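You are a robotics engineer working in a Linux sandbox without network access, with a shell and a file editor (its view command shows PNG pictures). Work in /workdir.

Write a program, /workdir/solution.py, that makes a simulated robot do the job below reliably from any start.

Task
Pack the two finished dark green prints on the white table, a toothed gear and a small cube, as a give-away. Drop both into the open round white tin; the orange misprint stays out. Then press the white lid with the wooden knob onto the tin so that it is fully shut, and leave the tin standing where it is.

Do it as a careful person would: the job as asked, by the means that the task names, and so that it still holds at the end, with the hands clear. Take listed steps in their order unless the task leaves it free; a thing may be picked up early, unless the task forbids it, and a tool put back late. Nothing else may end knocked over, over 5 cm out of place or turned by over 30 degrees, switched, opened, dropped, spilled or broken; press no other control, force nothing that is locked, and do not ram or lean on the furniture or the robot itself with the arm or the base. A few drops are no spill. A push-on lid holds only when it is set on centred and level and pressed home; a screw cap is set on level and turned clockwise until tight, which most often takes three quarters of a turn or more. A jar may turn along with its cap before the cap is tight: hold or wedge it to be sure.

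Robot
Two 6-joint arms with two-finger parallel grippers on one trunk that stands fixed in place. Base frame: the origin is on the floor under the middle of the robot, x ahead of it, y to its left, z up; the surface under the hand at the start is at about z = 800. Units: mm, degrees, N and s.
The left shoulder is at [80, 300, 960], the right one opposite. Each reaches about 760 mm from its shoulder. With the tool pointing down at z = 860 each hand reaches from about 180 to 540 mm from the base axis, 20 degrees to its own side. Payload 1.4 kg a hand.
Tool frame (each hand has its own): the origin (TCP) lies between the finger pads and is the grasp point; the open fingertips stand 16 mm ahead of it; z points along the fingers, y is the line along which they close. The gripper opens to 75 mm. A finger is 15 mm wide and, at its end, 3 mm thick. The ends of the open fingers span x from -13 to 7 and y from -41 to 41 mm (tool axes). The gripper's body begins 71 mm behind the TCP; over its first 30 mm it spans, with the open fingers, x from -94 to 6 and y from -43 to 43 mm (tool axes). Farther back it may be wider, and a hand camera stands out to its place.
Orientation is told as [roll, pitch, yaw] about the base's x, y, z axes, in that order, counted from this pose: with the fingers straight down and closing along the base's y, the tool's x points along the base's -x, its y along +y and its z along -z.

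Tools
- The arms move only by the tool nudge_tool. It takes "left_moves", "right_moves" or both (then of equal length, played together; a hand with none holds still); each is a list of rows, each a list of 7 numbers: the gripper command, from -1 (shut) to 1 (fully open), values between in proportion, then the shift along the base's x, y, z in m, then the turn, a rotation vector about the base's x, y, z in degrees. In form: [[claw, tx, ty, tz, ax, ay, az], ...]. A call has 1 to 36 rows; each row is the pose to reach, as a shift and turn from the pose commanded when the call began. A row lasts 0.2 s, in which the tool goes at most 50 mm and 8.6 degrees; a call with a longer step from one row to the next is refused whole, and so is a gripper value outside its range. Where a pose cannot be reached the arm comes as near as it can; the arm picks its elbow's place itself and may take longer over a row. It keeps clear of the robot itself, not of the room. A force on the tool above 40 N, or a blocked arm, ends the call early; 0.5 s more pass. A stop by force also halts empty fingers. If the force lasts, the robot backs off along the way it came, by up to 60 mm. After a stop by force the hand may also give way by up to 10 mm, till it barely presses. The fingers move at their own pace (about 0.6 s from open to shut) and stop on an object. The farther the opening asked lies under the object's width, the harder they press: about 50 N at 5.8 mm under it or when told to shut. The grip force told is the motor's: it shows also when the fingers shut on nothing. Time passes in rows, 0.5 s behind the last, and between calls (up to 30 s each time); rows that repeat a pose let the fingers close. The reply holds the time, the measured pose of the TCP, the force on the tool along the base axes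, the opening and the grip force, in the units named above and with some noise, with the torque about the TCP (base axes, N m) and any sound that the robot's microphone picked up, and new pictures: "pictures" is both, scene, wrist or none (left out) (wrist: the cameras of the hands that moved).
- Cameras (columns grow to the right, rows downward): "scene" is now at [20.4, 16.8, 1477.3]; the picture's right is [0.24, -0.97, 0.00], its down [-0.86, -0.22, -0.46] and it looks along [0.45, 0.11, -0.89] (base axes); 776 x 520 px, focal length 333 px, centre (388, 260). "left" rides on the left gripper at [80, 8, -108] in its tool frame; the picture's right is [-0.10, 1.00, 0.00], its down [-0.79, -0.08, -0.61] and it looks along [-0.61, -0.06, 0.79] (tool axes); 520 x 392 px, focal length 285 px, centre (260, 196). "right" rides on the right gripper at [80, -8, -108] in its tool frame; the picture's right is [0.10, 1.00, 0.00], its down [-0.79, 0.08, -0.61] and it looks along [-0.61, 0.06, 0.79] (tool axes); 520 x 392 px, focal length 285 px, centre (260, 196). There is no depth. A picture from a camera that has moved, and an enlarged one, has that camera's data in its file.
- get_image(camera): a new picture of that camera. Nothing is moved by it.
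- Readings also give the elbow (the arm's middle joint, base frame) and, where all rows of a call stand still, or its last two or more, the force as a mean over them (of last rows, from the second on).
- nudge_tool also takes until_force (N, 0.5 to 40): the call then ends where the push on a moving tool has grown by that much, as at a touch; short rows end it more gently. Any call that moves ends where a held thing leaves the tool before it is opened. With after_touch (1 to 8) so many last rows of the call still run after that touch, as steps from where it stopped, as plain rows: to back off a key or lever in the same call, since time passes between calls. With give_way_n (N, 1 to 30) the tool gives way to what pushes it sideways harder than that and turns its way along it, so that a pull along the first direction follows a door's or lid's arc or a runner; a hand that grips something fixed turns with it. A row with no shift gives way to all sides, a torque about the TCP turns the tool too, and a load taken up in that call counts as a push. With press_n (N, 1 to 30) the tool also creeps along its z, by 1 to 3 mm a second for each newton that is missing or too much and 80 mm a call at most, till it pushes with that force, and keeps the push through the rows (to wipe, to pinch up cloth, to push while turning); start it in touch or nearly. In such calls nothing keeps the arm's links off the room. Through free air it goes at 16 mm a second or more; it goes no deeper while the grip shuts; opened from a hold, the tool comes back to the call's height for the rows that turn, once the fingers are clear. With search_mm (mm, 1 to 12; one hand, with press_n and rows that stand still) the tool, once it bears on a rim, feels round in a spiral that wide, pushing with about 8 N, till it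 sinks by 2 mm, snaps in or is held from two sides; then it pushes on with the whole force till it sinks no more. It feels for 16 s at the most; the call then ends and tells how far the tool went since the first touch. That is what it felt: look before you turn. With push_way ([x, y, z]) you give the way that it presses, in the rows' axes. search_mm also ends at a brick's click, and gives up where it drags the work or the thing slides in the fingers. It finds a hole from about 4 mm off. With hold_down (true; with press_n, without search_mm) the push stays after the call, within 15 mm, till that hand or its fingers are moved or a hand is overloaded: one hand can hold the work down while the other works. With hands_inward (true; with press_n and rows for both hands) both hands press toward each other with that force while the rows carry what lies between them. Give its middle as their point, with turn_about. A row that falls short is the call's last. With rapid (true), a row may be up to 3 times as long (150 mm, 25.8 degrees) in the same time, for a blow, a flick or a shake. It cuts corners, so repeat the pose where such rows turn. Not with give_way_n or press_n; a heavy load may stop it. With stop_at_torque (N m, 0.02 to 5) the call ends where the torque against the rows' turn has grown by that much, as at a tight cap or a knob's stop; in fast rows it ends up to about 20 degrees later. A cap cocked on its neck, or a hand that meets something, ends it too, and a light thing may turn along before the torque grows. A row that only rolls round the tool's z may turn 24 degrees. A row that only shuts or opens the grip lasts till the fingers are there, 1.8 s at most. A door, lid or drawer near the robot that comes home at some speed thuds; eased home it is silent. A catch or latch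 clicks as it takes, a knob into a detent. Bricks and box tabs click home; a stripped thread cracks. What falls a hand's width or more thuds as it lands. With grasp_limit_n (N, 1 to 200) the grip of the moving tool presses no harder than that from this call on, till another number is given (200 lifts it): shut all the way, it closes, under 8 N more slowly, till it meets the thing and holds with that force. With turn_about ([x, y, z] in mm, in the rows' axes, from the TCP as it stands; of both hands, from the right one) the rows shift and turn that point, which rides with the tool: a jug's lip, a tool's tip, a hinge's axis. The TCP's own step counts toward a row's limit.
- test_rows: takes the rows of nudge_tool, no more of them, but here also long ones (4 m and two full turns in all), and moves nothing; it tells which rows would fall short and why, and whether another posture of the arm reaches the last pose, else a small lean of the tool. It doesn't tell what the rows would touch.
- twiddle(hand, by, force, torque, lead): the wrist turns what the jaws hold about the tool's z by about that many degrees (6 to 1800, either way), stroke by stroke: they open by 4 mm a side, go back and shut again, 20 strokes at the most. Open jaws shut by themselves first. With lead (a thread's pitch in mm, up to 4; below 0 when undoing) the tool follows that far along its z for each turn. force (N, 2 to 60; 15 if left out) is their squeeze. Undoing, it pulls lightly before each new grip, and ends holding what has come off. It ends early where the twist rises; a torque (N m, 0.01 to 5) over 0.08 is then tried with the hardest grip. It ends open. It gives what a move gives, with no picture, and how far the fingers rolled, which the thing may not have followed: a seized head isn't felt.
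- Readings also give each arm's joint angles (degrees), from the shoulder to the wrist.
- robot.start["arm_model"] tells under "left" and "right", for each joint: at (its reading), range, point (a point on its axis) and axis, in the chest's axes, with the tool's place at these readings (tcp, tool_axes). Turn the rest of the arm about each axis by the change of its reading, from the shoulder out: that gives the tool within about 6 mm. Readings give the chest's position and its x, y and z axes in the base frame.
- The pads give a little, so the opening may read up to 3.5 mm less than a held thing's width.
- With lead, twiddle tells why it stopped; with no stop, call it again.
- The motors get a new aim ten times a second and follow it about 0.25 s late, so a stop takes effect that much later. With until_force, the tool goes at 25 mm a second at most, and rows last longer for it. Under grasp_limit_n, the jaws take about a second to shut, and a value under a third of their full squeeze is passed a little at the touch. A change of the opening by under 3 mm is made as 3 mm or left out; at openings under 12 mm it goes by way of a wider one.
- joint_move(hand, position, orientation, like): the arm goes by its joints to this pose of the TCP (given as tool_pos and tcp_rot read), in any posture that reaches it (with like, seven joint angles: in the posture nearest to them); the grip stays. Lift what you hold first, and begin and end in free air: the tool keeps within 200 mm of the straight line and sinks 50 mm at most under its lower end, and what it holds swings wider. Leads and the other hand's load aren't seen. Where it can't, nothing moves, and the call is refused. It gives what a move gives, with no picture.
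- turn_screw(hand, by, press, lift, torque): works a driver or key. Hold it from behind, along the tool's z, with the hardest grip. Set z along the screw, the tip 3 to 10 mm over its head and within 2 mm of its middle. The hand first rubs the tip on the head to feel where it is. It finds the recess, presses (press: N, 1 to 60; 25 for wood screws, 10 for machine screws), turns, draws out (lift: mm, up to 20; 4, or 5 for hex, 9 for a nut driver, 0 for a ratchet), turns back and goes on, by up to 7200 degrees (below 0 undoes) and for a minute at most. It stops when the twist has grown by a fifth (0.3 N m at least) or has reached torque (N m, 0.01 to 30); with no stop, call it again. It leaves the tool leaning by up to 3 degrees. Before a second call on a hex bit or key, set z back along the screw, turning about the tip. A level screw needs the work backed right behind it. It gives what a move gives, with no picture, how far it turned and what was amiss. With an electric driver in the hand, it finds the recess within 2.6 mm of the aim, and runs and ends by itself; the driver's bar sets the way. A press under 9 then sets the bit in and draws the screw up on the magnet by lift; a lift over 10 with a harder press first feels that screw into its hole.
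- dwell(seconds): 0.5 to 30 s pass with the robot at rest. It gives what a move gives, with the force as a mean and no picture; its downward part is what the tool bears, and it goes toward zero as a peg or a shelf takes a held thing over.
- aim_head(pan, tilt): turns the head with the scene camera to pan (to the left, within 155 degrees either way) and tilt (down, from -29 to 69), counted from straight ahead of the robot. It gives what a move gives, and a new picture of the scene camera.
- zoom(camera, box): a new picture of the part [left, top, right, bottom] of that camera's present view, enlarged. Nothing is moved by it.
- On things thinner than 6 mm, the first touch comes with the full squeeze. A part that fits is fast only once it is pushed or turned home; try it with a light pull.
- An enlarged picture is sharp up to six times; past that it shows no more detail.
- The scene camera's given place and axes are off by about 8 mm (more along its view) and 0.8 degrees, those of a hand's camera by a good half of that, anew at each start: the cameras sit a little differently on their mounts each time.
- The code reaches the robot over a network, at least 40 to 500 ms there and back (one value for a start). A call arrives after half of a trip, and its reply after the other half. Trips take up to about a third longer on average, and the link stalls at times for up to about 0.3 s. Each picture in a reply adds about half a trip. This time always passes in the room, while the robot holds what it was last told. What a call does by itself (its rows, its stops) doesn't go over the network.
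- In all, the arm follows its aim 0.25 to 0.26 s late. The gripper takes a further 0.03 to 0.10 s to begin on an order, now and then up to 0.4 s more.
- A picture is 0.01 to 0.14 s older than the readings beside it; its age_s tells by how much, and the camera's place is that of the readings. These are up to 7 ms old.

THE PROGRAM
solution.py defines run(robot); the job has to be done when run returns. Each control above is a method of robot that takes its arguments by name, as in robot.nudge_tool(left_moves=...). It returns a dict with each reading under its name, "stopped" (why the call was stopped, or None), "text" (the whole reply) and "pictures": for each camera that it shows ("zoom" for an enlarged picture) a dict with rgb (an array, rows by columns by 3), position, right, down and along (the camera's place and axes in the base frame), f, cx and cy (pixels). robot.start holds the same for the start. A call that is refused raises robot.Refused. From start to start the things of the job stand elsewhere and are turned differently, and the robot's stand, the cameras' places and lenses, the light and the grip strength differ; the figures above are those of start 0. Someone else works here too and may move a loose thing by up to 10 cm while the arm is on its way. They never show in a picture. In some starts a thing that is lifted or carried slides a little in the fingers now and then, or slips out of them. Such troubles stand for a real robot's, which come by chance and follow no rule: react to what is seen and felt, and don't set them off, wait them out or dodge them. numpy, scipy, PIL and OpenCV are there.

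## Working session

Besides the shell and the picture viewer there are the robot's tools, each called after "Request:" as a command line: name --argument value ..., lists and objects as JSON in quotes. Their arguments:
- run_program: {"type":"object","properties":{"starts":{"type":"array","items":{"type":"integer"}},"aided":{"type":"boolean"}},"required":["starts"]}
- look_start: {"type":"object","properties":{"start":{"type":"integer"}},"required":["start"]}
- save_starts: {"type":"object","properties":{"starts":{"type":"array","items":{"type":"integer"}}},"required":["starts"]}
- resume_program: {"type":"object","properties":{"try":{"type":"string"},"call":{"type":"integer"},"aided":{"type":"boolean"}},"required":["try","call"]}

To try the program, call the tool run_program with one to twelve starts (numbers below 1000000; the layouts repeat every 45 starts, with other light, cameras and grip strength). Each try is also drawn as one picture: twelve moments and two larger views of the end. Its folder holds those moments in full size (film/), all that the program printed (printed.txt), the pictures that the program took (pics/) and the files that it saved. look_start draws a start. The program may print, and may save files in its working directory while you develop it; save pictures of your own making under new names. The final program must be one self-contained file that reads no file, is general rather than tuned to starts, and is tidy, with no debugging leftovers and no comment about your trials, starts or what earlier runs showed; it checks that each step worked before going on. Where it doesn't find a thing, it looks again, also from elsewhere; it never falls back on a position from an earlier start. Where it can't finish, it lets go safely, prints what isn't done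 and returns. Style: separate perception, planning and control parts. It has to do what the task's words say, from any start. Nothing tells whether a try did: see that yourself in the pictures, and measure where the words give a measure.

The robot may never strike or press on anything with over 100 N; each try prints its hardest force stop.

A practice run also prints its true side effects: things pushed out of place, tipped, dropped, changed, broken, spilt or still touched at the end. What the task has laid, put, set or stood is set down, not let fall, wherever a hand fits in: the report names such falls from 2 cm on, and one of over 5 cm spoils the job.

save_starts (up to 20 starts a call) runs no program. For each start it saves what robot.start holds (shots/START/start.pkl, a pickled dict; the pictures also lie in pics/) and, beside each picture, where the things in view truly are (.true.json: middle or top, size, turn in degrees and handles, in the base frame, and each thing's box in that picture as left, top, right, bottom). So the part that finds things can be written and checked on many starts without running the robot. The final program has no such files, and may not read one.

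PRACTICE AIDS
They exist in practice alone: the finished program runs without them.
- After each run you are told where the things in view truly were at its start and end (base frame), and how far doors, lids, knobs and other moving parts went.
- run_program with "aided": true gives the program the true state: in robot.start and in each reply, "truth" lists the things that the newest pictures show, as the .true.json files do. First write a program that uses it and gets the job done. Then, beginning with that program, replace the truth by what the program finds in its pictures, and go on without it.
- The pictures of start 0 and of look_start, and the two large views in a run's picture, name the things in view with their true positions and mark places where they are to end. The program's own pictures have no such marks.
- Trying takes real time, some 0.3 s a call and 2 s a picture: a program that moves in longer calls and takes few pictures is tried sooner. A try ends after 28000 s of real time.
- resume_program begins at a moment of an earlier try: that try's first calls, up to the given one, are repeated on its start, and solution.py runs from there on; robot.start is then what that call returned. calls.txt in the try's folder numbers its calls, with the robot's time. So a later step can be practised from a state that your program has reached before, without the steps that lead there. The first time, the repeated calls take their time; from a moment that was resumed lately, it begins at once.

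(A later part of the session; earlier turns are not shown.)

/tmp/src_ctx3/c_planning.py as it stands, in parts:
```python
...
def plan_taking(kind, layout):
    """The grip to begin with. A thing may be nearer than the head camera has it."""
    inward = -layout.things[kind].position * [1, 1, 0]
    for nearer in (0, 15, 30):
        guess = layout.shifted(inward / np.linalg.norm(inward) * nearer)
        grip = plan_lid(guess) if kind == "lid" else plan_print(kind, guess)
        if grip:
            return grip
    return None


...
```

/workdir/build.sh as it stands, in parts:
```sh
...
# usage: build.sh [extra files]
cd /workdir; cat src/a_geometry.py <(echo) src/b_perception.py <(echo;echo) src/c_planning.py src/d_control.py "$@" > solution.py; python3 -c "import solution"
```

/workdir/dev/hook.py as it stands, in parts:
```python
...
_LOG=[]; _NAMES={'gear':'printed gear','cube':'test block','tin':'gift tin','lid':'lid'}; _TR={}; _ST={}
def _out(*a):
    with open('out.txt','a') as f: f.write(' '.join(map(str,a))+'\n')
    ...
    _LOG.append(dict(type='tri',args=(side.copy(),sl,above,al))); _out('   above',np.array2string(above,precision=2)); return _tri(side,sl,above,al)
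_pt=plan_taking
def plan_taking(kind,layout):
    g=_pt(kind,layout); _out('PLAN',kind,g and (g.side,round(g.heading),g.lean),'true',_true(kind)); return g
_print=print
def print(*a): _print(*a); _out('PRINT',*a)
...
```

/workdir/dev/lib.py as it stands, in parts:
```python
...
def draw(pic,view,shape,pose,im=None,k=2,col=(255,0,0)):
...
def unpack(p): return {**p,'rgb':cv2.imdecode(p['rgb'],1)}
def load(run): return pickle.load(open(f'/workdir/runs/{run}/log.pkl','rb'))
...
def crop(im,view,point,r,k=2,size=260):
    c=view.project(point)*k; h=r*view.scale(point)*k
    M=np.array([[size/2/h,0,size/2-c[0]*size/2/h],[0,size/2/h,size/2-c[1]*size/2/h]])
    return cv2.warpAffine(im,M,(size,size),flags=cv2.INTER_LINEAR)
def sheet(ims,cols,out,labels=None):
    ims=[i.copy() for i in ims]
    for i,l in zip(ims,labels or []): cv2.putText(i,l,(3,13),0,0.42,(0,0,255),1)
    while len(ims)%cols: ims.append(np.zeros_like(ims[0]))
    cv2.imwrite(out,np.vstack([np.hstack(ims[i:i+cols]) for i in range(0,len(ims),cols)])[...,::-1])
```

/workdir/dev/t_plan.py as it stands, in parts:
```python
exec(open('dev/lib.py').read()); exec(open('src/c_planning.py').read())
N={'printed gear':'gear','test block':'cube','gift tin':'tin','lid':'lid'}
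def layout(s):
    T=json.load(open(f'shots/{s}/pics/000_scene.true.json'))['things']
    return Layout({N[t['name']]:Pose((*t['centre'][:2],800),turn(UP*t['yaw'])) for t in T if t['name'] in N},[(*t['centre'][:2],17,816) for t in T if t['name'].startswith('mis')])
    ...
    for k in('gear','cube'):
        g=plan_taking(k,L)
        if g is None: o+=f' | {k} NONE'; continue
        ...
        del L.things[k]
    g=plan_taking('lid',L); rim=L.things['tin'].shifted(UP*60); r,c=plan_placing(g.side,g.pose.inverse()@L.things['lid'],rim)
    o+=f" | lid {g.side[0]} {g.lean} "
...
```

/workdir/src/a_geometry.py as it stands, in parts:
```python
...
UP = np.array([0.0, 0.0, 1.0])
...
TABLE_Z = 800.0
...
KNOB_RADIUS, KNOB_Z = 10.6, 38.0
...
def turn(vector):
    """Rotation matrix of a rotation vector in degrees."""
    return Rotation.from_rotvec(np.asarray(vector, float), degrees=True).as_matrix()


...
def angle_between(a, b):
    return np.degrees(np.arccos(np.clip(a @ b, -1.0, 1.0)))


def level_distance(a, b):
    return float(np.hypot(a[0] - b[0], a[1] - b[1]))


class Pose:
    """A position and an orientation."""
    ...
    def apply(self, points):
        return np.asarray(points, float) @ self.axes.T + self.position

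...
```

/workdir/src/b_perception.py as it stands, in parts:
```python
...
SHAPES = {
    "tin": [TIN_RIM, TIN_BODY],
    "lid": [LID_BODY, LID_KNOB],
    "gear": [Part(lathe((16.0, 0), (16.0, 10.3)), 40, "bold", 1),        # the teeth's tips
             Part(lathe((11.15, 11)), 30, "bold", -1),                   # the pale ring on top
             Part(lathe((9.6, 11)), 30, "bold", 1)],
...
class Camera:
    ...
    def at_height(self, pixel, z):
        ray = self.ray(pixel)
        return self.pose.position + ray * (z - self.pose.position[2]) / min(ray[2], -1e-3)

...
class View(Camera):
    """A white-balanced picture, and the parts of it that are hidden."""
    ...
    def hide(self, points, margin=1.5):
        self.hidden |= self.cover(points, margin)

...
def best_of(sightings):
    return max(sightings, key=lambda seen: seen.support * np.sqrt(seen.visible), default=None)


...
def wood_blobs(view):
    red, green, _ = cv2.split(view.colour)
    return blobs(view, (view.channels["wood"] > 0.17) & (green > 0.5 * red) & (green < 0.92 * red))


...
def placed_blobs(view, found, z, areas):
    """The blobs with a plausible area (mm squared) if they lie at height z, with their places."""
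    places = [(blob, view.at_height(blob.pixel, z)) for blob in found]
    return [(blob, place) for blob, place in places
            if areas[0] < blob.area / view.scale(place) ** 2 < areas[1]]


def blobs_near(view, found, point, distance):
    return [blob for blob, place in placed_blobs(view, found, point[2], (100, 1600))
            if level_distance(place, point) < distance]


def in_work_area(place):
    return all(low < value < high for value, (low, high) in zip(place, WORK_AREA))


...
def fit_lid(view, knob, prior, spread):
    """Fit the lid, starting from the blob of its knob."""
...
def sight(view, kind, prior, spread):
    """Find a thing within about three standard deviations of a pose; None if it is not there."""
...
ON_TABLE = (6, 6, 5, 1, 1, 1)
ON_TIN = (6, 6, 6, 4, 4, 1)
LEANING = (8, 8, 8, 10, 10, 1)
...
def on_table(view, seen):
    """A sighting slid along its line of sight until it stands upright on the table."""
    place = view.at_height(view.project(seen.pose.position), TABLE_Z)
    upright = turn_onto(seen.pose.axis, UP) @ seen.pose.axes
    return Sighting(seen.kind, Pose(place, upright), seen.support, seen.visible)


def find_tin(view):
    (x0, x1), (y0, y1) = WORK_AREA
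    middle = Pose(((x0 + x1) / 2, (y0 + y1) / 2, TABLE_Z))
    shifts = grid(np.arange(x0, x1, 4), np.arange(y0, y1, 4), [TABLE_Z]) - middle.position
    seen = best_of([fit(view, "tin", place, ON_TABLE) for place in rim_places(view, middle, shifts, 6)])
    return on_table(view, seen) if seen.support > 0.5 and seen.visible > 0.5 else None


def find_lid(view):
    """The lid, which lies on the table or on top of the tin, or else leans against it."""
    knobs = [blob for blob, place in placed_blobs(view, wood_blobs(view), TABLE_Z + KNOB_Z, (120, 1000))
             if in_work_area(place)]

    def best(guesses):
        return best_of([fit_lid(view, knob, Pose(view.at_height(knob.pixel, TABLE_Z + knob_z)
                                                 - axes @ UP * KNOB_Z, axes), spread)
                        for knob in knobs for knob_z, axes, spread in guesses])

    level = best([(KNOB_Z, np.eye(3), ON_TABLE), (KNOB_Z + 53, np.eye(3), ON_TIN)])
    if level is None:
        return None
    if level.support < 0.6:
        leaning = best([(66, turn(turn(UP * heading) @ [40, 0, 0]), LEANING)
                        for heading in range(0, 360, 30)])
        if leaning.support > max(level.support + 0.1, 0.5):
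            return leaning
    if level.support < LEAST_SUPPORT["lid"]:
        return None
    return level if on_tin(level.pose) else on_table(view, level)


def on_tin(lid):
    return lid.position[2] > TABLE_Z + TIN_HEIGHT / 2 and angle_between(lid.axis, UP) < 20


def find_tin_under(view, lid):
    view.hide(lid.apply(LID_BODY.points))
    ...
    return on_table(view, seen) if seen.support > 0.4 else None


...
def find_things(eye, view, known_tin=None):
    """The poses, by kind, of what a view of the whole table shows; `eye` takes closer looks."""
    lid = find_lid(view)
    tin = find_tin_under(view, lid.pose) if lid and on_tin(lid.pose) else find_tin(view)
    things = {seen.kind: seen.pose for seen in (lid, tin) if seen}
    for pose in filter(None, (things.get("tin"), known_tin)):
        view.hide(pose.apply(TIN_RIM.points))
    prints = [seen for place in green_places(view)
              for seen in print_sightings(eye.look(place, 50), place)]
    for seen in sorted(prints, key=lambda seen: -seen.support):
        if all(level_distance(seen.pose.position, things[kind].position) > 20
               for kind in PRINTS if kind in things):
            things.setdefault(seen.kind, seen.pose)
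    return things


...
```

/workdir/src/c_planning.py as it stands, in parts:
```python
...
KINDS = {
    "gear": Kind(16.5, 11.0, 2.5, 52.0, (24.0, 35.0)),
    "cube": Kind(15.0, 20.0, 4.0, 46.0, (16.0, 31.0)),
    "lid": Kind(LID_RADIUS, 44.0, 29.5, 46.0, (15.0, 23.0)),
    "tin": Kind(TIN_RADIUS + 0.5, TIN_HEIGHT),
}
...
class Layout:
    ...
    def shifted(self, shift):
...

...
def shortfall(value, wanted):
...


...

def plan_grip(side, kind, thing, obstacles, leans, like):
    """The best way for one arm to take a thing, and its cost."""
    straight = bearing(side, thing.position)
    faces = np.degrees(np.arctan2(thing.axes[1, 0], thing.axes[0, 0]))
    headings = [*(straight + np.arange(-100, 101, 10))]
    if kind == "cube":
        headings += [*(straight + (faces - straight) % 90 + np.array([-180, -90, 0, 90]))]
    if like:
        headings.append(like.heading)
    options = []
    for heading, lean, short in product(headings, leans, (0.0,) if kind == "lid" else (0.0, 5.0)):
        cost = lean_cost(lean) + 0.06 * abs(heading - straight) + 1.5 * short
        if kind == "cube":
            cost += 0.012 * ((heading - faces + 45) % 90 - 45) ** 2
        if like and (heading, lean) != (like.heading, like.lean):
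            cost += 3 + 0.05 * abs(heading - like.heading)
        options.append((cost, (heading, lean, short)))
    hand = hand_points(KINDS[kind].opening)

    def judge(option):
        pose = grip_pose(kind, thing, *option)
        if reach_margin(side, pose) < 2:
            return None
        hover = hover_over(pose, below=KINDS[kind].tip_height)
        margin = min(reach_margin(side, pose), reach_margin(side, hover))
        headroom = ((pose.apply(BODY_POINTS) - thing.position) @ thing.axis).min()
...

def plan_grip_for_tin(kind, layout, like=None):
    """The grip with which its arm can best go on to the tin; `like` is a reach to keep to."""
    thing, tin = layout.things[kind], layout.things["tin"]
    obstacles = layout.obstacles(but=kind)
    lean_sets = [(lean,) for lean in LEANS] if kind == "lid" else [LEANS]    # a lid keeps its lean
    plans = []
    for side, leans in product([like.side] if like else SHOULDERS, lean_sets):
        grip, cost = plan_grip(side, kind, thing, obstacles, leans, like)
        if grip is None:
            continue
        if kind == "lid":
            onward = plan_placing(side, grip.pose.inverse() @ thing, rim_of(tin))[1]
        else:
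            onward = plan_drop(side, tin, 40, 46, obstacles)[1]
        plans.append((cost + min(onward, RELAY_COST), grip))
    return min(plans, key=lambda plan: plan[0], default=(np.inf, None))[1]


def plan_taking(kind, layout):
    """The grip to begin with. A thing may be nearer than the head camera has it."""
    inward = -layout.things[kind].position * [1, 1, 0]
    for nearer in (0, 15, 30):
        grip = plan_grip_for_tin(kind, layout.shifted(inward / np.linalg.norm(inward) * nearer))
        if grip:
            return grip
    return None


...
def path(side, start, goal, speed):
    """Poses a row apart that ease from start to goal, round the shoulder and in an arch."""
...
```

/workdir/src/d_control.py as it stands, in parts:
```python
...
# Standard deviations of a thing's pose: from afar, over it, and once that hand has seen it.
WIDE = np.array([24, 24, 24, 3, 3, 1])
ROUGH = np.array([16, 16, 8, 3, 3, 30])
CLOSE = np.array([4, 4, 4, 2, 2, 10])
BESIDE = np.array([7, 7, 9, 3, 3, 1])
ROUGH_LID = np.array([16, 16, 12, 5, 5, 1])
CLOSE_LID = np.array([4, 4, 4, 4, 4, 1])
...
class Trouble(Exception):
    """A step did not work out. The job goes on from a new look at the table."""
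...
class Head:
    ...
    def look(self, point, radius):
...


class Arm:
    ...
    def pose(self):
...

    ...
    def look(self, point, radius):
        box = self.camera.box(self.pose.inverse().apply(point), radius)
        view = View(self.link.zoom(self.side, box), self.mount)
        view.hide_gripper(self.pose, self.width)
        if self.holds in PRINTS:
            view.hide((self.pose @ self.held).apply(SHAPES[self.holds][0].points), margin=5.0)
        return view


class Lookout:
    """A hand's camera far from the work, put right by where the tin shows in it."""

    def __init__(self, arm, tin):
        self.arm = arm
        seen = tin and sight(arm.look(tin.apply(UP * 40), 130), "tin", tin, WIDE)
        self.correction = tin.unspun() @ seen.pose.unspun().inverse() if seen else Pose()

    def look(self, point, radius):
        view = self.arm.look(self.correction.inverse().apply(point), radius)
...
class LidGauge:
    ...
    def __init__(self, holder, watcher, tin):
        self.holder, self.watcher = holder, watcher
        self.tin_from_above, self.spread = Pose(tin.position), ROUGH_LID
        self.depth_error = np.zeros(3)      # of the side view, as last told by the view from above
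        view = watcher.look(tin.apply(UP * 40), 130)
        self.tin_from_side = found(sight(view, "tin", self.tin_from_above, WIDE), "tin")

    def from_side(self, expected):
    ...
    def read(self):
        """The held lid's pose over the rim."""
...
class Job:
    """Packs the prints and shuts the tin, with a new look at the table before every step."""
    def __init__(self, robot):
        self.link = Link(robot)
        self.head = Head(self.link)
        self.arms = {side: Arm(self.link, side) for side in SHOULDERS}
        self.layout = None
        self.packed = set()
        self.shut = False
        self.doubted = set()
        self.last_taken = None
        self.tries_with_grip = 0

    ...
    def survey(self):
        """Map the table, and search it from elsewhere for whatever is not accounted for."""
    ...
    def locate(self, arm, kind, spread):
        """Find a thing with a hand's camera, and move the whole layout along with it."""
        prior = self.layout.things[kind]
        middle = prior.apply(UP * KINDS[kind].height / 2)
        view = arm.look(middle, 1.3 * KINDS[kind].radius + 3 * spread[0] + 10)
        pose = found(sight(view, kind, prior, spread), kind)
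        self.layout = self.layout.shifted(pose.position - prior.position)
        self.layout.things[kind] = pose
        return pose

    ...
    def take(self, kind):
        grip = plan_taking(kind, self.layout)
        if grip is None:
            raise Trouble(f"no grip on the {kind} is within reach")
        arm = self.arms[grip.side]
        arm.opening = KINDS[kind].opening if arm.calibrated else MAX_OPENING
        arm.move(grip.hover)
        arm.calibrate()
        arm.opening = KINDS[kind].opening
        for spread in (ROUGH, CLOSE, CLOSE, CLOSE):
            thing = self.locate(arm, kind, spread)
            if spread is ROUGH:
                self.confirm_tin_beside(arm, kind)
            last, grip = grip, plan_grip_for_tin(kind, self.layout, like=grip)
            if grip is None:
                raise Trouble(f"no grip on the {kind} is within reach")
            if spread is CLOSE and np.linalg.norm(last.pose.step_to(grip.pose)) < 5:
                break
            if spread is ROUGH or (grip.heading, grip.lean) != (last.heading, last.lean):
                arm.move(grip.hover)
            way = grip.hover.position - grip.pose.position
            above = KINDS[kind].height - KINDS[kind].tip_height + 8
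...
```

```bash
cd /workdir; grep -v "^  #" runs/015_start1/out.txt | grep "survey\|PRINT\|PLAN\|LOOK" | cut -c1-330; cat > /tmp/q.py <<'E'
exec(open('/workdir/dev/lib.py').read())
ims=[];lab=[];R=[]
for d in sorted(glob.glob('runs/01[2-6]*')):
    run=os.path.basename(d)
    e=next(e for e in load(run) if e['type']=='call' and 'zoom' in e['reply']['pictures'])
    pic=unpack(e['reply']['pictures']['zoom']); v=View(pic)
    K=[b for b,p in placed_blobs(v,wood_blobs(v),TABLE_Z+KNOB_Z,(120,1000)) if in_work_area(p)]
    f=[best_of([fit_lid(v,k,Pose(v.at_height(k.pixel,TABLE_Z+z)-UP*KNOB_Z),sp) for k in K]) for z,sp in((38,ON_TABLE),(91,ON_TIN))]
    t=find_tin(v)
    R.append((f[0].support-f[1].support,run,len(K),round(f[0].support,2),round(f[1].support,2),f[1].pose.position[2].round(),round(t.support,2)))
    if run=='015_start1' or f[0].support<0.5:
        for s in f: ims.append(crop(draw(pic,v,SHAPES['lid'],s.pose),v,s.pose.apply(UP*20),90,size=300)); lab.append(f'{run} {s.support:.2f}')
R.sort()
for r in R[:12]: print(r)
print(min(r[-1] for r in R), min(r[3] for r in R))
sheet(ims[:8],4,'/tmp/s.png',lab)
E
python3 /tmp/q.py
```

```text
#12 survey {'lid': (array([ 403.8, -137.8]), array([-36.2,  22.2])), 'gear': (array([431.8, 261.1]), array([-9.2,  7.1])), 'cube': (array([588.2, 122.4]), array([-15.8,  10.4])), 'tin': (array([446.9,  60.1]), array([-15.1,  13.1]))} 48
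PLAN gear ('left', -6, 20) true [441. 254. 800.]
PRINT Trying again: the gear is not in the fingers.
#33 survey {'lid': (array([ 404.3, -138.9]), array([-35.7,  21.1])), 'gear': (array([438.4, 230.1]), array([-9.6,  8.1])), 'cube': (array([587.9, 122.3]), array([-16.1,  10.3])), 'tin': (array([447.1,  60.4]), array([-14.9,  13.4]))} 48
PLAN gear ('left', -10, 20) true [448. 222. 800.]
#56 survey {'lid': (array([ 428.7, -140.9]), array([-11.3,  19.1])), 'tin': (array([452. ,  59.6]), array([-10. ,  12.6])), 'cube': (array([588.1, 122.3]), array([-15.9,  10.3]))} 48
PLAN cube ('left', -9, 30) true [604. 112. 800.]
#81 survey {'lid': (array([ 428.8, -140.8]), array([-11.2,  19.2])), 'tin': (array([451.4,  59.4]), array([-10.6,  12.4]))} 48
PLAN lid ('right', 23, 30) true [ 440. -160.  800.]
PRINT Both prints are packed and the tin is shut.
(-0.04846734080901077, '015_start1', 1, 0.41, 0.46, np.float64(834.0), 0.81)
(0.046913909326115666, '013_start112', 2, 0.53, 0.48, np.float64(843.0), 0.86)
(0.05238485160482853, '016_start6', 1, 0.58, 0.53, np.float64(848.0), 0.86)
(0.08051376935589316, '013_start115', 1, 0.55, 0.47, np.float64(862.0), 0.87)
(0.08251906464304193, '016_start35', 2, 0.56, 0.48, np.float64(855.0), 0.85)
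(0.08887054816789797, '015_start6', 2, 0.58, 0.49, np.float64(853.0), 0.86)
(0.08947047018701393, '012_start43', 2, 0.6, 0.51, np.float64(861.0), 0.77)
(0.099463221752014, '013_start105', 2, 0.56, 0.46, np.float64(842.0), 0.84)
(0.101539520997451, '015_start25', 2, 0.57, 0.47, np.float64(843.0), 0.83)
(0.10266000775616813, '012_start13', 2, 0.55, 0.44, np.float64(855.0), 0.87)
(0.10503723941705356, '013_start104', 1, 0.56, 0.46, np.float64(837.0), 0.72)
(0.10510976717035214, '012_start5', 2, 0.58, 0.47, np.float64(853.0), 0.82)
0.69 0.41
```

View /tmp/s.png

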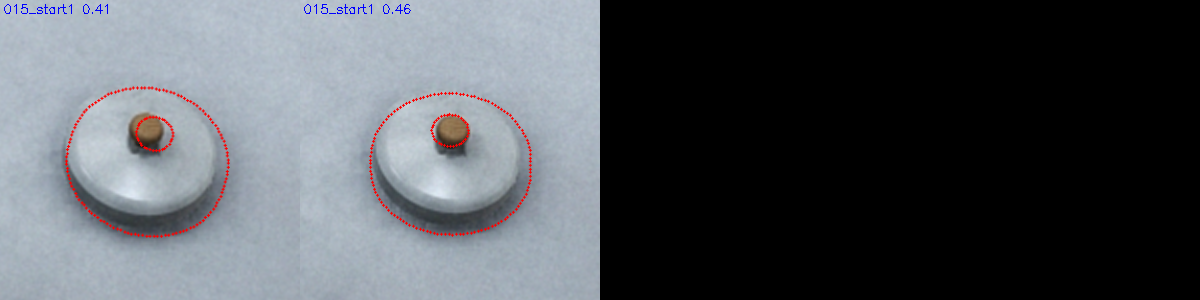

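```bash
cd /workdir; python3 - <<'E'
def sub(f,a,b):
    s=open(f).read(); assert s.count(a)==1,(f,a,s.count(a)); open(f,'w').write(s.replace(a,b))
P='src/c_planning.py'; C='src/d_control.py'; V='src/b_perception.py'
s=open(V).read()
a=s.index('def find_lid(view):'); b=s.index('def on_tin(lid):')
s=s[:a]+'''def knob_places(view):
    """Where a knob may be, if the lid lies on the table."""
    found = placed_blobs(view, wood_blobs(view), TABLE_Z + KNOB_Z, (120, 1000))
    return [place for _, place in found if in_work_area(place)]


def lid_sighting(view, place, tin):
    """The lid whose knob shows at a place: on the table, on top of the tin or leaning against it."""
    knobs = blobs_near(view, wood_blobs(view), place, 20)[:1]

    def fits(knob_z, axes, spread):
        return [fit_lid(view, knob, Pose(view.at_height(knob.pixel, TABLE_Z + knob_z)
                                         - axes @ UP * KNOB_Z, axes), spread) for knob in knobs]

    lying = best_of(fits(KNOB_Z, np.eye(3), ON_TABLE))
    if lying is None:
        return None
    if tin is None or level_distance(view.at_height(knobs[0].pixel, TABLE_Z + 80), tin.position) < 100:
        others = fits(KNOB_Z + 53, np.eye(3), ON_TIN)
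        if max(lying.support, others[0].support) < 0.6:
            for heading in range(0, 360, 30):
                others += fits(66, turn(turn(UP * heading) @ [40, 0, 0]), LEANING)
        if best_of(others).support > lying.support + 0.08:
            return best_of(others)
    return on_table(view, lying)


'''+s[b:]
a=s.index('    lid = find_lid(view)\n'); b=s.index('    for pose in filter(None, (things.get')
s=s[:a]+'''    tin = find_tin(view)
    lids = [lid_sighting(eye.look(place, 85), place, tin and tin.pose) for place in knob_places(view)]
    lid = best_of([seen for seen in lids if seen and seen.support > 0.35])
    if lid and on_tin(lid.pose):
        tin = find_tin_under(view, lid.pose)
    things = {seen.kind: seen.pose for seen in (lid, tin) if seen}
'''+s[b:]
open(V,'w').write(s)

# a second, wider look
sub(C,'''ROUGH = np.array([16, 16, 8, 3, 3, 30])''','''ROUGH = np.array([20, 20, 9, 3, 3, 30])''')
sub(C,'''ROUGH_LID = np.array([16, 16, 12, 5, 5, 1])''','''ROUGH_LID = np.array([22, 22, 12, 5, 5, 1])''')
sub(C,'''WIDE = np.array([24, 24, 24, 3, 3, 1])
''','''WIDEST = np.array([40, 40, 14, 4, 4, 30])
WIDE = np.array([24, 24, 24, 3, 3, 1])
''')
sub(C,'''            view.hide((self.pose @ self.held).apply(SHAPES[self.holds][0].points), margin=5.0)
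        return view
''','''            view.hide((self.pose @ self.held).apply(SHAPES[self.holds][0].points), margin=5.0)
        return view

    def seek(self, kind, prior, spread):
        """The pose of a thing in the hand's view, with a second and wider look; None if it is gone."""
        middle = prior.apply(UP * KINDS[kind].height / 2)
        for width in (spread, np.maximum(spread, WIDEST)):
            view = self.look(middle, 1.3 * KINDS[kind].radius + 3 * width[0] + 10)
            seen = sight(view, kind, prior, width)
            if seen:
                return seen
        return None
''')
sub(C,'''        middle = prior.apply(UP * KINDS[kind].height / 2)
        view = arm.look(middle, 1.3 * KINDS[kind].radius + 3 * spread[0] + 10)
        pose = found(sight(view, kind, prior, spread), kind)
''','''        pose = found(arm.seek(kind, prior, spread), kind)
''')
sub(C,'''        view = watcher.look(tin.apply(UP * 40), 130)
        self.tin_from_side = found(sight(view, "tin", self.tin_from_above, WIDE), "tin")
''','''        self.tin_from_side = found(watcher.seek("tin", self.tin_from_above, WIDE), "tin")
''')
sub(C,'''tin and sight(arm.look(tin.apply(UP * 40), 130), "tin", tin, WIDE)''','''tin and arm.seek("tin", tin, WIDE)''')

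# grips that failed are shunned
sub(P,'def plan_grip(side, kind, thing, obstacles, leans, like):','def plan_grip(side, kind, thing, obstacles, leans, like, failed):')
sub(P,'''            cost += 3 + 0.05 * abs(heading - like.heading)
''','''            cost += 3 + 0.05 * abs(heading - like.heading)
        cost += sum(8 + shortfall(abs(heading - old.heading), 20) for old in failed if old.side == side)
''')
sub(P,'''def plan_grip_for_tin(kind, layout, like=None):
    """The grip with which its arm can best go on to the tin; `like` is a reach to keep to."""''','''def plan_grip_for_tin(kind, layout, failed, like=None):
    """The grip with which its arm can best go on to the tin.

    It keeps away from the reaches that have `failed`, and near the reach `like`.
    """''')
sub(P,'obstacles, leans, like)\n','obstacles, leans, like, failed)\n')
sub(P,'def plan_taking(kind, layout):','def plan_taking(kind, layout, failed):')
sub(P,'''        grip = plan_grip_for_tin(kind, layout.shifted(inward / np.linalg.norm(inward) * nearer))
''','''        guess = layout.shifted(inward / np.linalg.norm(inward) * nearer)
        grip = plan_grip_for_tin(kind, guess, failed)
''')
sub(C,'''        grip = plan_taking(kind, self.layout)
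        if grip is None:
            raise Trouble(f"no grip on the {kind} is within reach")
''','''        failed = list(self.tried[kind])
        grip = plan_taking(kind, self.layout, failed)
        if grip is None:
            raise Trouble(f"no grip on the {kind} is within reach")
        self.tried[kind].append(grip)
''')
sub(C,'plan_grip_for_tin(kind, self.layout, like=grip)','plan_grip_for_tin(kind, self.layout, failed, like=grip)')
sub(C,'''        self.doubted = set()
''','''        self.tried = {kind: [] for kind in KINDS}       # the grips that have been set out for
        self.doubted = set()
''')
s=open('dev/hook.py').read()
s=s.replace("def plan_taking(kind,layout):\n    g=_pt(kind,layout)","def plan_taking(kind,layout,failed):\n    g=_pt(kind,layout,failed)")
s=s.replace("_pt=plan_taking","""_ls=lid_sighting
def lid_sighting(view,place,tin):
    s=_ls(view,place,tin); _LOG.append(dict(type='lidlook',place=place,tin=tin and tin.position)); _out('   lidlook',place,s and (round(s.support,2),s.pose.position,round(angle_between(s.pose.axis,UP)))); return s
_pt=plan_taking""")
open('dev/hook.py','w').write(s)
s=open('dev/t_plan.py').read().replace('plan_taking(k,L)','plan_taking(k,L,[])').replace("plan_taking('lid',L)","plan_taking('lid',L,[])"); open('dev/t_plan.py','w').write(s)
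E
cat > dev/only_survey.py <<'E'

def _run(robot):
    Job(robot).survey()
E
./build.sh dev/hook.py dev/only_survey.py
```

```text
(no output)
```

Request:
run_program --starts '[1,112,6,115,35,22,31,34,124,202,211,214]' --aided true

```text
start 1: the program ran to its end; ended at 12 s after 9 calls; force stops 0; side effects: none; picture: runs/017_start1/film.png
truly, at the start (base frame, mm): printed gear middle [441.0, 254.0, 805.0], turned 98.0 degrees; gift tin middle [462.0, 47.0, 830.0], turned 177.0 degrees; test block middle [604.0, 112.0, 810.0], turned 91.0 degrees; misprinted test block middle [499.0, 222.0, 807.0], turned 90.0 degrees; lid middle [440.0, -160.0, 822.0], turned 90.0 degrees
truly, at the end (base frame, mm): printed gear middle [441.0, 254.0, 805.0], turned 98.0 degrees; gift tin middle [462.0, 47.0, 830.0], turned 177.0 degrees; test block middle [604.0, 112.0, 810.0], turned 91.0 degrees; misprinted test block middle [499.0, 222.0, 807.0], turned 90.0 degrees; lid middle [440.0, -160.0, 822.0], turned 90.0 degrees

start 112: the program ran to its end; ended at 16 s after 10 calls; force stops 0; side effects: none; picture: runs/017_start112/film.png
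truly, at the start (base frame, mm): printed gear middle [495.0, 227.0, 805.0], turned -11.0 degrees; gift tin middle [356.0, -132.0, 830.0], turned 102.0 degrees; test block middle [503.0, 28.0, 810.0], turned 96.0 degrees; misprinted test block middle [427.0, 262.0, 807.0], turned 90.0 degrees; lid middle [490.0, -160.0, 822.0], turned 90.0 degrees
truly, at the end (base frame, mm): printed gear middle [495.0, 227.0, 805.0], turned -11.0 degrees; gift tin middle [356.0, -132.0, 830.0], turned 102.0 degrees; test block middle [503.0, 28.0, 810.0], turned 96.0 degrees; misprinted test block middle [427.0, 262.0, 807.0], turned 90.0 degrees; lid middle [490.0, -160.0, 822.0], turned 90.0 degrees

start 6: the program ran to its end; ended at 12 s after 9 calls; force stops 0; side effects: none; picture: runs/017_start6/film.png
truly, at the start (base frame, mm): printed gear middle [438.0, 110.0, 805.0], turned -152.0 degrees; gift tin middle [422.0, -84.0, 830.0], turned 10.0 degrees; test block middle [563.0, 11.0, 810.0], turned -23.0 degrees; misprinted test block middle [440.0, 262.0, 807.0], turned 90.0 degrees; lid middle [540.0, -160.0, 822.0], turned 90.0 degrees
truly, at the end (base frame, mm): printed gear middle [438.0, 110.0, 805.0], turned -152.0 degrees; gift tin middle [422.0, -84.0, 830.0], turned 10.0 degrees; test block middle [563.0, 11.0, 810.0], turned -23.0 degrees; misprinted test block middle [440.0, 262.0, 807.0], turned 90.0 degrees; lid middle [540.0, -160.0, 822.0], turned 90.0 degrees

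start 115: the program ran to its end; ended at 12 s after 9 calls; force stops 0; side effects: none; picture: runs/017_start115/film.png
truly, at the start (base frame, mm): printed gear middle [536.0, 168.0, 805.0], turned 90.0 degrees; gift tin middle [452.0, 30.0, 830.0], turned 149.0 degrees; test block middle [621.0, 174.0, 810.0], turned 150.0 degrees; misprinted test block middle [549.0, 304.0, 807.0], turned 90.0 degrees; lid middle [490.0, -160.0, 822.0], turned 90.0 degrees
truly, at the end (base frame, mm): printed gear middle [536.0, 168.0, 805.0], turned 90.0 degrees; gift tin middle [452.0, 30.0, 830.0], turned 149.0 degrees; test block middle [621.0, 174.0, 810.0], turned 150.0 degrees; misprinted test block middle [549.0, 304.0, 807.0], turned 90.0 degrees; lid middle [490.0, -160.0, 822.0], turned 90.0 degrees

start 35: the program ran to its end; ended at 14 s after 10 calls; force stops 0; side effects: none; picture: runs/017_start35/film.png
truly, at the start (base frame, mm): printed gear middle [382.0, 62.0, 805.0], turned 18.0 degrees; gift tin middle [423.0, -51.0, 830.0], turned 0.0 degrees; test block middle [464.0, 165.0, 810.0], turned -27.0 degrees; misprinted test block middle [485.0, 262.0, 807.0], turned 90.0 degrees; lid middle [540.0, -160.0, 822.0], turned 90.0 degrees
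truly, at the end (base frame, mm): printed gear middle [382.0, 62.0, 805.0], turned 18.0 degrees; gift tin middle [423.0, -51.0, 830.0], turned 0.0 degrees; test block middle [464.0, 165.0, 810.0], turned -27.0 degrees; misprinted test block middle [485.0, 262.0, 807.0], turned 90.0 degrees; lid middle [540.0, -160.0, 822.0], turned 90.0 degrees

start 22: the program ran to its end; ended at 13 s after 9 calls; force stops 0; side effects: none; picture: runs/017_start22/film.png
truly, at the start (base frame, mm): printed gear middle [495.0, 227.0, 805.0], turned -11.0 degrees; gift tin middle [356.0, -132.0, 830.0], turned 102.0 degrees; test block middle [503.0, 28.0, 810.0], turned 96.0 degrees; misprinted test block middle [427.0, 262.0, 807.0], turned 90.0 degrees; lid middle [490.0, -160.0, 822.0], turned 90.0 degrees
truly, at the end (base frame, mm): printed gear middle [495.0, 227.0, 805.0], turned -11.0 degrees; gift tin middle [356.0, -132.0, 830.0], turned 102.0 degrees; test block middle [503.0, 28.0, 810.0], turned 96.0 degrees; misprinted test block middle [427.0, 262.0, 807.0], turned 90.0 degrees; lid middle [490.0, -160.0, 822.0], turned 90.0 degrees

start 31: the program ran to its end; ended at 13 s after 9 calls; force stops 0; side effects: none; picture: runs/017_start31/film.png
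truly, at the start (base frame, mm): printed gear middle [431.0, 141.0, 805.0], turned 8.0 degrees; gift tin middle [364.0, -136.0, 830.0], turned 11.0 degrees; test block middle [610.0, 149.0, 810.0], turned 67.0 degrees; misprinted test block middle [435.0, 212.0, 807.0], turned 90.0 degrees; lid middle [490.0, -210.0, 822.0], turned 90.0 degrees
truly, at the end (base frame, mm): printed gear middle [431.0, 141.0, 805.0], turned 8.0 degrees; gift tin middle [364.0, -136.0, 830.0], turned 11.0 degrees; test block middle [610.0, 149.0, 810.0], turned 67.0 degrees; misprinted test block middle [435.0, 212.0, 807.0], turned 90.0 degrees; lid middle [490.0, -210.0, 822.0], turned 90.0 degrees

start 34: the program ran to its end; ended at 12 s after 9 calls; force stops 0; side effects: none; picture: runs/017_start34/film.png
truly, at the start (base frame, mm): printed gear middle [444.0, 58.0, 805.0], turned -76.0 degrees; gift tin middle [314.0, -192.0, 830.0], turned 12.0 degrees; test block middle [497.0, 29.0, 810.0], turned -25.0 degrees; misprinted test block middle [361.0, 212.0, 807.0], turned 90.0 degrees; lid middle [440.0, -210.0, 822.0], turned 90.0 degrees
truly, at the end (base frame, mm): printed gear middle [444.0, 58.0, 805.0], turned -76.0 degrees; gift tin middle [314.0, -192.0, 830.0], turned 12.0 degrees; test block middle [497.0, 29.0, 810.0], turned -25.0 degrees; misprinted test block middle [361.0, 212.0, 807.0], turned 90.0 degrees; lid middle [440.0, -210.0, 822.0], turned 90.0 degrees

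start 124: the program ran to its end; ended at 15 s after 10 calls; force stops 0; side effects: none; picture: runs/017_start124/film.png
truly, at the start (base frame, mm): printed gear middle [444.0, 58.0, 805.0], turned -76.0 degrees; gift tin middle [314.0, -192.0, 830.0], turned 12.0 degrees; test block middle [497.0, 29.0, 810.0], turned -25.0 degrees; lid middle [440.0, -210.0, 822.0], turned 90.0 degrees; misprinted test block middle [361.0, 212.0, 807.0], turned 90.0 degrees
truly, at the end (base frame, mm): printed gear middle [444.0, 58.0, 805.0], turned -76.0 degrees; gift tin middle [314.0, -192.0, 830.0], turned 12.0 degrees; test block middle [497.0, 29.0, 810.0], turned -25.0 degrees; misprinted test block middle [361.0, 212.0, 807.0], turned 90.0 degrees; lid middle [440.0, -210.0, 822.0], turned 90.0 degrees

start 202: the program ran to its end; ended at 12 s after 9 calls; force stops 0; side effects: none; picture: runs/017_start202/film.png
truly, at the start (base frame, mm): printed gear middle [495.0, 227.0, 805.0], turned -11.0 degrees; gift tin middle [356.0, -132.0, 830.0], turned 102.0 degrees; test block middle [503.0, 28.0, 810.0], turned 96.0 degrees; misprinted test block middle [427.0, 262.0, 807.0], turned 90.0 degrees; lid middle [490.0, -160.0, 822.0], turned 90.0 degrees
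truly, at the end (base frame, mm): printed gear middle [495.0, 227.0, 805.0], turned -11.0 degrees; gift tin middle [356.0, -132.0, 830.0], turned 102.0 degrees; test block middle [503.0, 28.0, 810.0], turned 96.0 degrees; misprinted test block middle [427.0, 262.0, 807.0], turned 90.0 degrees; lid middle [490.0, -160.0, 822.0], turned 90.0 degrees

start 211: the program ran to its end; ended at 14 s after 10 calls; force stops 0; side effects: none; picture: runs/017_start211/film.png
truly, at the start (base frame, mm): printed gear middle [431.0, 141.0, 805.0], turned 8.0 degrees; gift tin middle [364.0, -136.0, 830.0], turned 11.0 degrees; test block middle [610.0, 149.0, 810.0], turned 67.0 degrees; misprinted test block middle [435.0, 212.0, 807.0], turned 90.0 degrees; lid middle [490.0, -210.0, 822.0], turned 90.0 degrees
truly, at the end (base frame, mm): printed gear middle [431.0, 141.0, 805.0], turned 8.0 degrees; gift tin middle [364.0, -136.0, 830.0], turned 11.0 degrees; test block middle [610.0, 149.0, 810.0], turned 67.0 degrees; misprinted test block middle [435.0, 212.0, 807.0], turned 90.0 degrees; lid middle [490.0, -210.0, 822.0], turned 90.0 degrees

start 214: the program ran to its end; ended at 14 s after 10 calls; force stops 0; side effects: none; picture: runs/017_start214/film.png
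truly, at the start (base frame, mm): printed gear middle [444.0, 58.0, 805.0], turned -76.0 degrees; gift tin middle [314.0, -192.0, 830.0], turned 12.0 degrees; test block middle [497.0, 29.0, 810.0], turned -25.0 degrees; lid middle [440.0, -210.0, 822.0], turned 90.0 degrees; misprinted test block middle [361.0, 212.0, 807.0], turned 90.0 degrees
truly, at the end (base frame, mm): printed gear middle [444.0, 58.0, 805.0], turned -76.0 degrees; gift tin middle [314.0, -192.0, 830.0], turned 12.0 degrees; test block middle [497.0, 29.0, 810.0], turned -25.0 degrees; misprinted test block middle [361.0, 212.0, 807.0], turned 90.0 degrees; lid middle [440.0, -210.0, 822.0], turned 90.0 degrees
```

```bash
cd /workdir; ls runs | tail -5; grep "lidlook\|survey\|PRINT\|Traceback" runs/017*/out.txt | cut -c1-260 | head -100
```

```text
017_start22
017_start31
017_start34
017_start35
017_start6
runs/017_start1/out.txt:   lidlook [ 428.9 -141.6  838. ] (0.78, array([ 429.4, -141.6,  800. ]), 0)
runs/017_start1/out.txt:#9 survey {'lid': (array([ 429.4, -141.6]), array([-10.6,  18.4])), 'tin': (array([451.9,  59.6]), array([-10.1,  12.6])), 'gear': (array([431.8, 261. ]), array([-9.2,  7. ])), 'cube': (array([587.9, 122.3]), array([-16.1,  10.3]))} 47
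runs/017_start112/out.txt:   lidlook [ 487.4 -165.9  838. ] (0.73, array([ 487.4, -165.7,  800. ]), 0)
runs/017_start112/out.txt:   lidlook [404.9 245.8 838. ] None
runs/017_start112/out.txt:#10 survey {'lid': (array([ 487.4, -165.7]), array([-2.6, -5.7])), 'tin': (array([ 353.1, -139.1]), array([-2.9, -7.1])), 'cube': (array([499.6,  22.9]), array([-3.4, -5.1])), 'gear': (array([490.5, 222.5]), array([-4.5, -4.5]))} 40
runs/017_start115/out.txt:   lidlook [ 474.2 -167.6  838. ] (0.65, array([ 473.9, -167.9,  800. ]), 0)
runs/017_start115/out.txt:#9 survey {'lid': (array([ 473.9, -167.9]), array([-16.1,  -7.9])), 'tin': (array([439.4,  25.9]), array([-12.6,  -4.1])), 'cube': (array([611. , 166.9]), array([-10. ,  -7.1])), 'gear': (array([525.8, 163.1]), array([-10.2,  -4.9]))}
runs/017_start124/out.txt:   lidlook [ 436.3 -204.3  838. ] (0.78, array([ 436.8, -204.1,  800. ]), 0)
runs/017_start124/out.txt:   lidlook [338.8 202.4 838. ] (0.13, array([344.2, 200.2, 800. ]), 0)
runs/017_start124/out.txt:#10 survey {'lid': (array([ 436.8, -204.1]), array([-3.2,  5.9])), 'tin': (array([ 312.1, -188.3]), array([-1.9,  3.7])), 'cube': (array([492.6,  32.3]), array([-4.4,  3.3])), 'gear': (array([440. ,  60.9]), array([-4. ,  2.9]))} 46
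runs/017_start202/out.txt:   lidlook [ 479.6 -155.7  838. ] (0.77, array([ 479.6, -155.7,  800. ]), 0)
runs/017_start202/out.txt:#9 survey {'lid': (array([ 479.6, -155.7]), array([-10.4,   4.3])), 'tin': (array([ 347.8, -128.7]), array([-8.2,  3.3])), 'cube': (array([492.6,  30.7]), array([-10.4,   2.7])), 'gear': (array([484.8, 228.4]), array([-10.2,   1.4]))}
runs/017_start211/out.txt:   lidlook [ 488.2 -204.7  838. ] (0.77, array([ 488.9, -204.4,  800. ]), 0)
runs/017_start211/out.txt:   lidlook [420.8 210.7 838. ] None
runs/017_start211/out.txt:#10 survey {'lid': (array([ 488.9, -204.4]), array([-1.1,  5.6])), 'tin': (array([ 363.2, -129.4]), array([-0.8,  6.6])), 'cube': (array([617.4, 154.5]), array([7.4, 5.5])), 'gear': (array([435.6, 148.6]), array([4.6, 7.6]))} 39
runs/017_start214/out.txt:   lidlook [ 443.9 -211.6  838. ] (0.76, array([ 444.4, -211.6,  800. ]), 0)
runs/017_start214/out.txt:   lidlook [351.  202.6 838. ] None
runs/017_start214/out.txt:#10 survey {'lid': (array([ 444.4, -211.6]), array([ 4.4, -1.6])), 'tin': (array([ 317.5, -194. ]), array([ 3.5, -2. ])), 'cube': (array([502.8,  27.9]), array([ 5.8, -1.1])), 'gear': (array([449.8,  57.5]), array([ 5.8, -0.5]))} 45
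runs/017_start22/out.txt:   lidlook [ 472.6 -172.7  838. ] (0.7, array([ 472., -173.,  800.]), 0)
runs/017_start22/out.txt:#9 survey {'lid': (array([ 472., -173.]), array([-18., -13.])), 'tin': (array([ 340.4, -147.2]), array([-15.6, -15.2])), 'cube': (array([482.7,  13.6]), array([-20.3, -14.4])), 'gear': (array([472.3, 210.1]), array([-22.7, -16.9]))} 42
runs/017_start31/out.txt:   lidlook [ 494.1 -217.1  838. ] (0.74, array([ 494.2, -217.1,  800. ]), 0)
runs/017_start31/out.txt:#9 survey {'lid': (array([ 494.2, -217.1]), array([ 4.2, -7.1])), 'tin': (array([ 365.5, -143.4]), array([ 1.5, -7.4])), 'cube': (array([613.8, 148.5]), array([ 3.8, -0.5])), 'gear': (array([431.7, 139.6]), array([ 0.7, -1.4]))} 38
runs/017_start34/out.txt:   lidlook [ 440.  -190.6  838. ] (0.8, array([ 440.5, -190.5,  800. ]), 0)
runs/017_start34/out.txt:#9 survey {'lid': (array([ 440.5, -190.5]), array([ 0.5, 19.5])), 'tin': (array([ 317.2, -176.1]), array([ 3.2, 15.9])), 'cube': (array([494.5,  43.8]), array([-2.5, 14.8])), 'gear': (array([442.1,  71.6]), array([-1.9, 13.6]))} 46
runs/017_start35/out.txt:   lidlook [ 552.6 -147.   838. ] (0.62, array([ 552.9, -146.7,  800. ]), 0)
runs/017_start35/out.txt:   lidlook [474.2 265.6 838. ] None
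runs/017_start35/out.txt:#10 survey {'lid': (array([ 552.9, -146.7]), array([12.9, 13.3])), 'tin': (array([434.7, -37.6]), array([11.7, 13.4])), 'cube': (array([474.8, 181. ]), array([10.8, 16. ])), 'gear': (array([392.4,  76.5]), array([10.4, 14.5]))} 31
runs/017_start6/out.txt:   lidlook [ 526.5 -167.7  838. ] (0.75, array([ 526.5, -168. ,  800. ]), 0)
runs/017_start6/out.txt:#9 survey {'lid': (array([ 526.5, -168. ]), array([-13.5,  -8. ])), 'tin': (array([410.9, -92.7]), array([-11.1,  -8.7])), 'cube': (array([548.1,   1. ]), array([-14.9, -10. ])), 'gear': (array([424.9,  98.8]), array([-13.1, -11.2]))} 3
```

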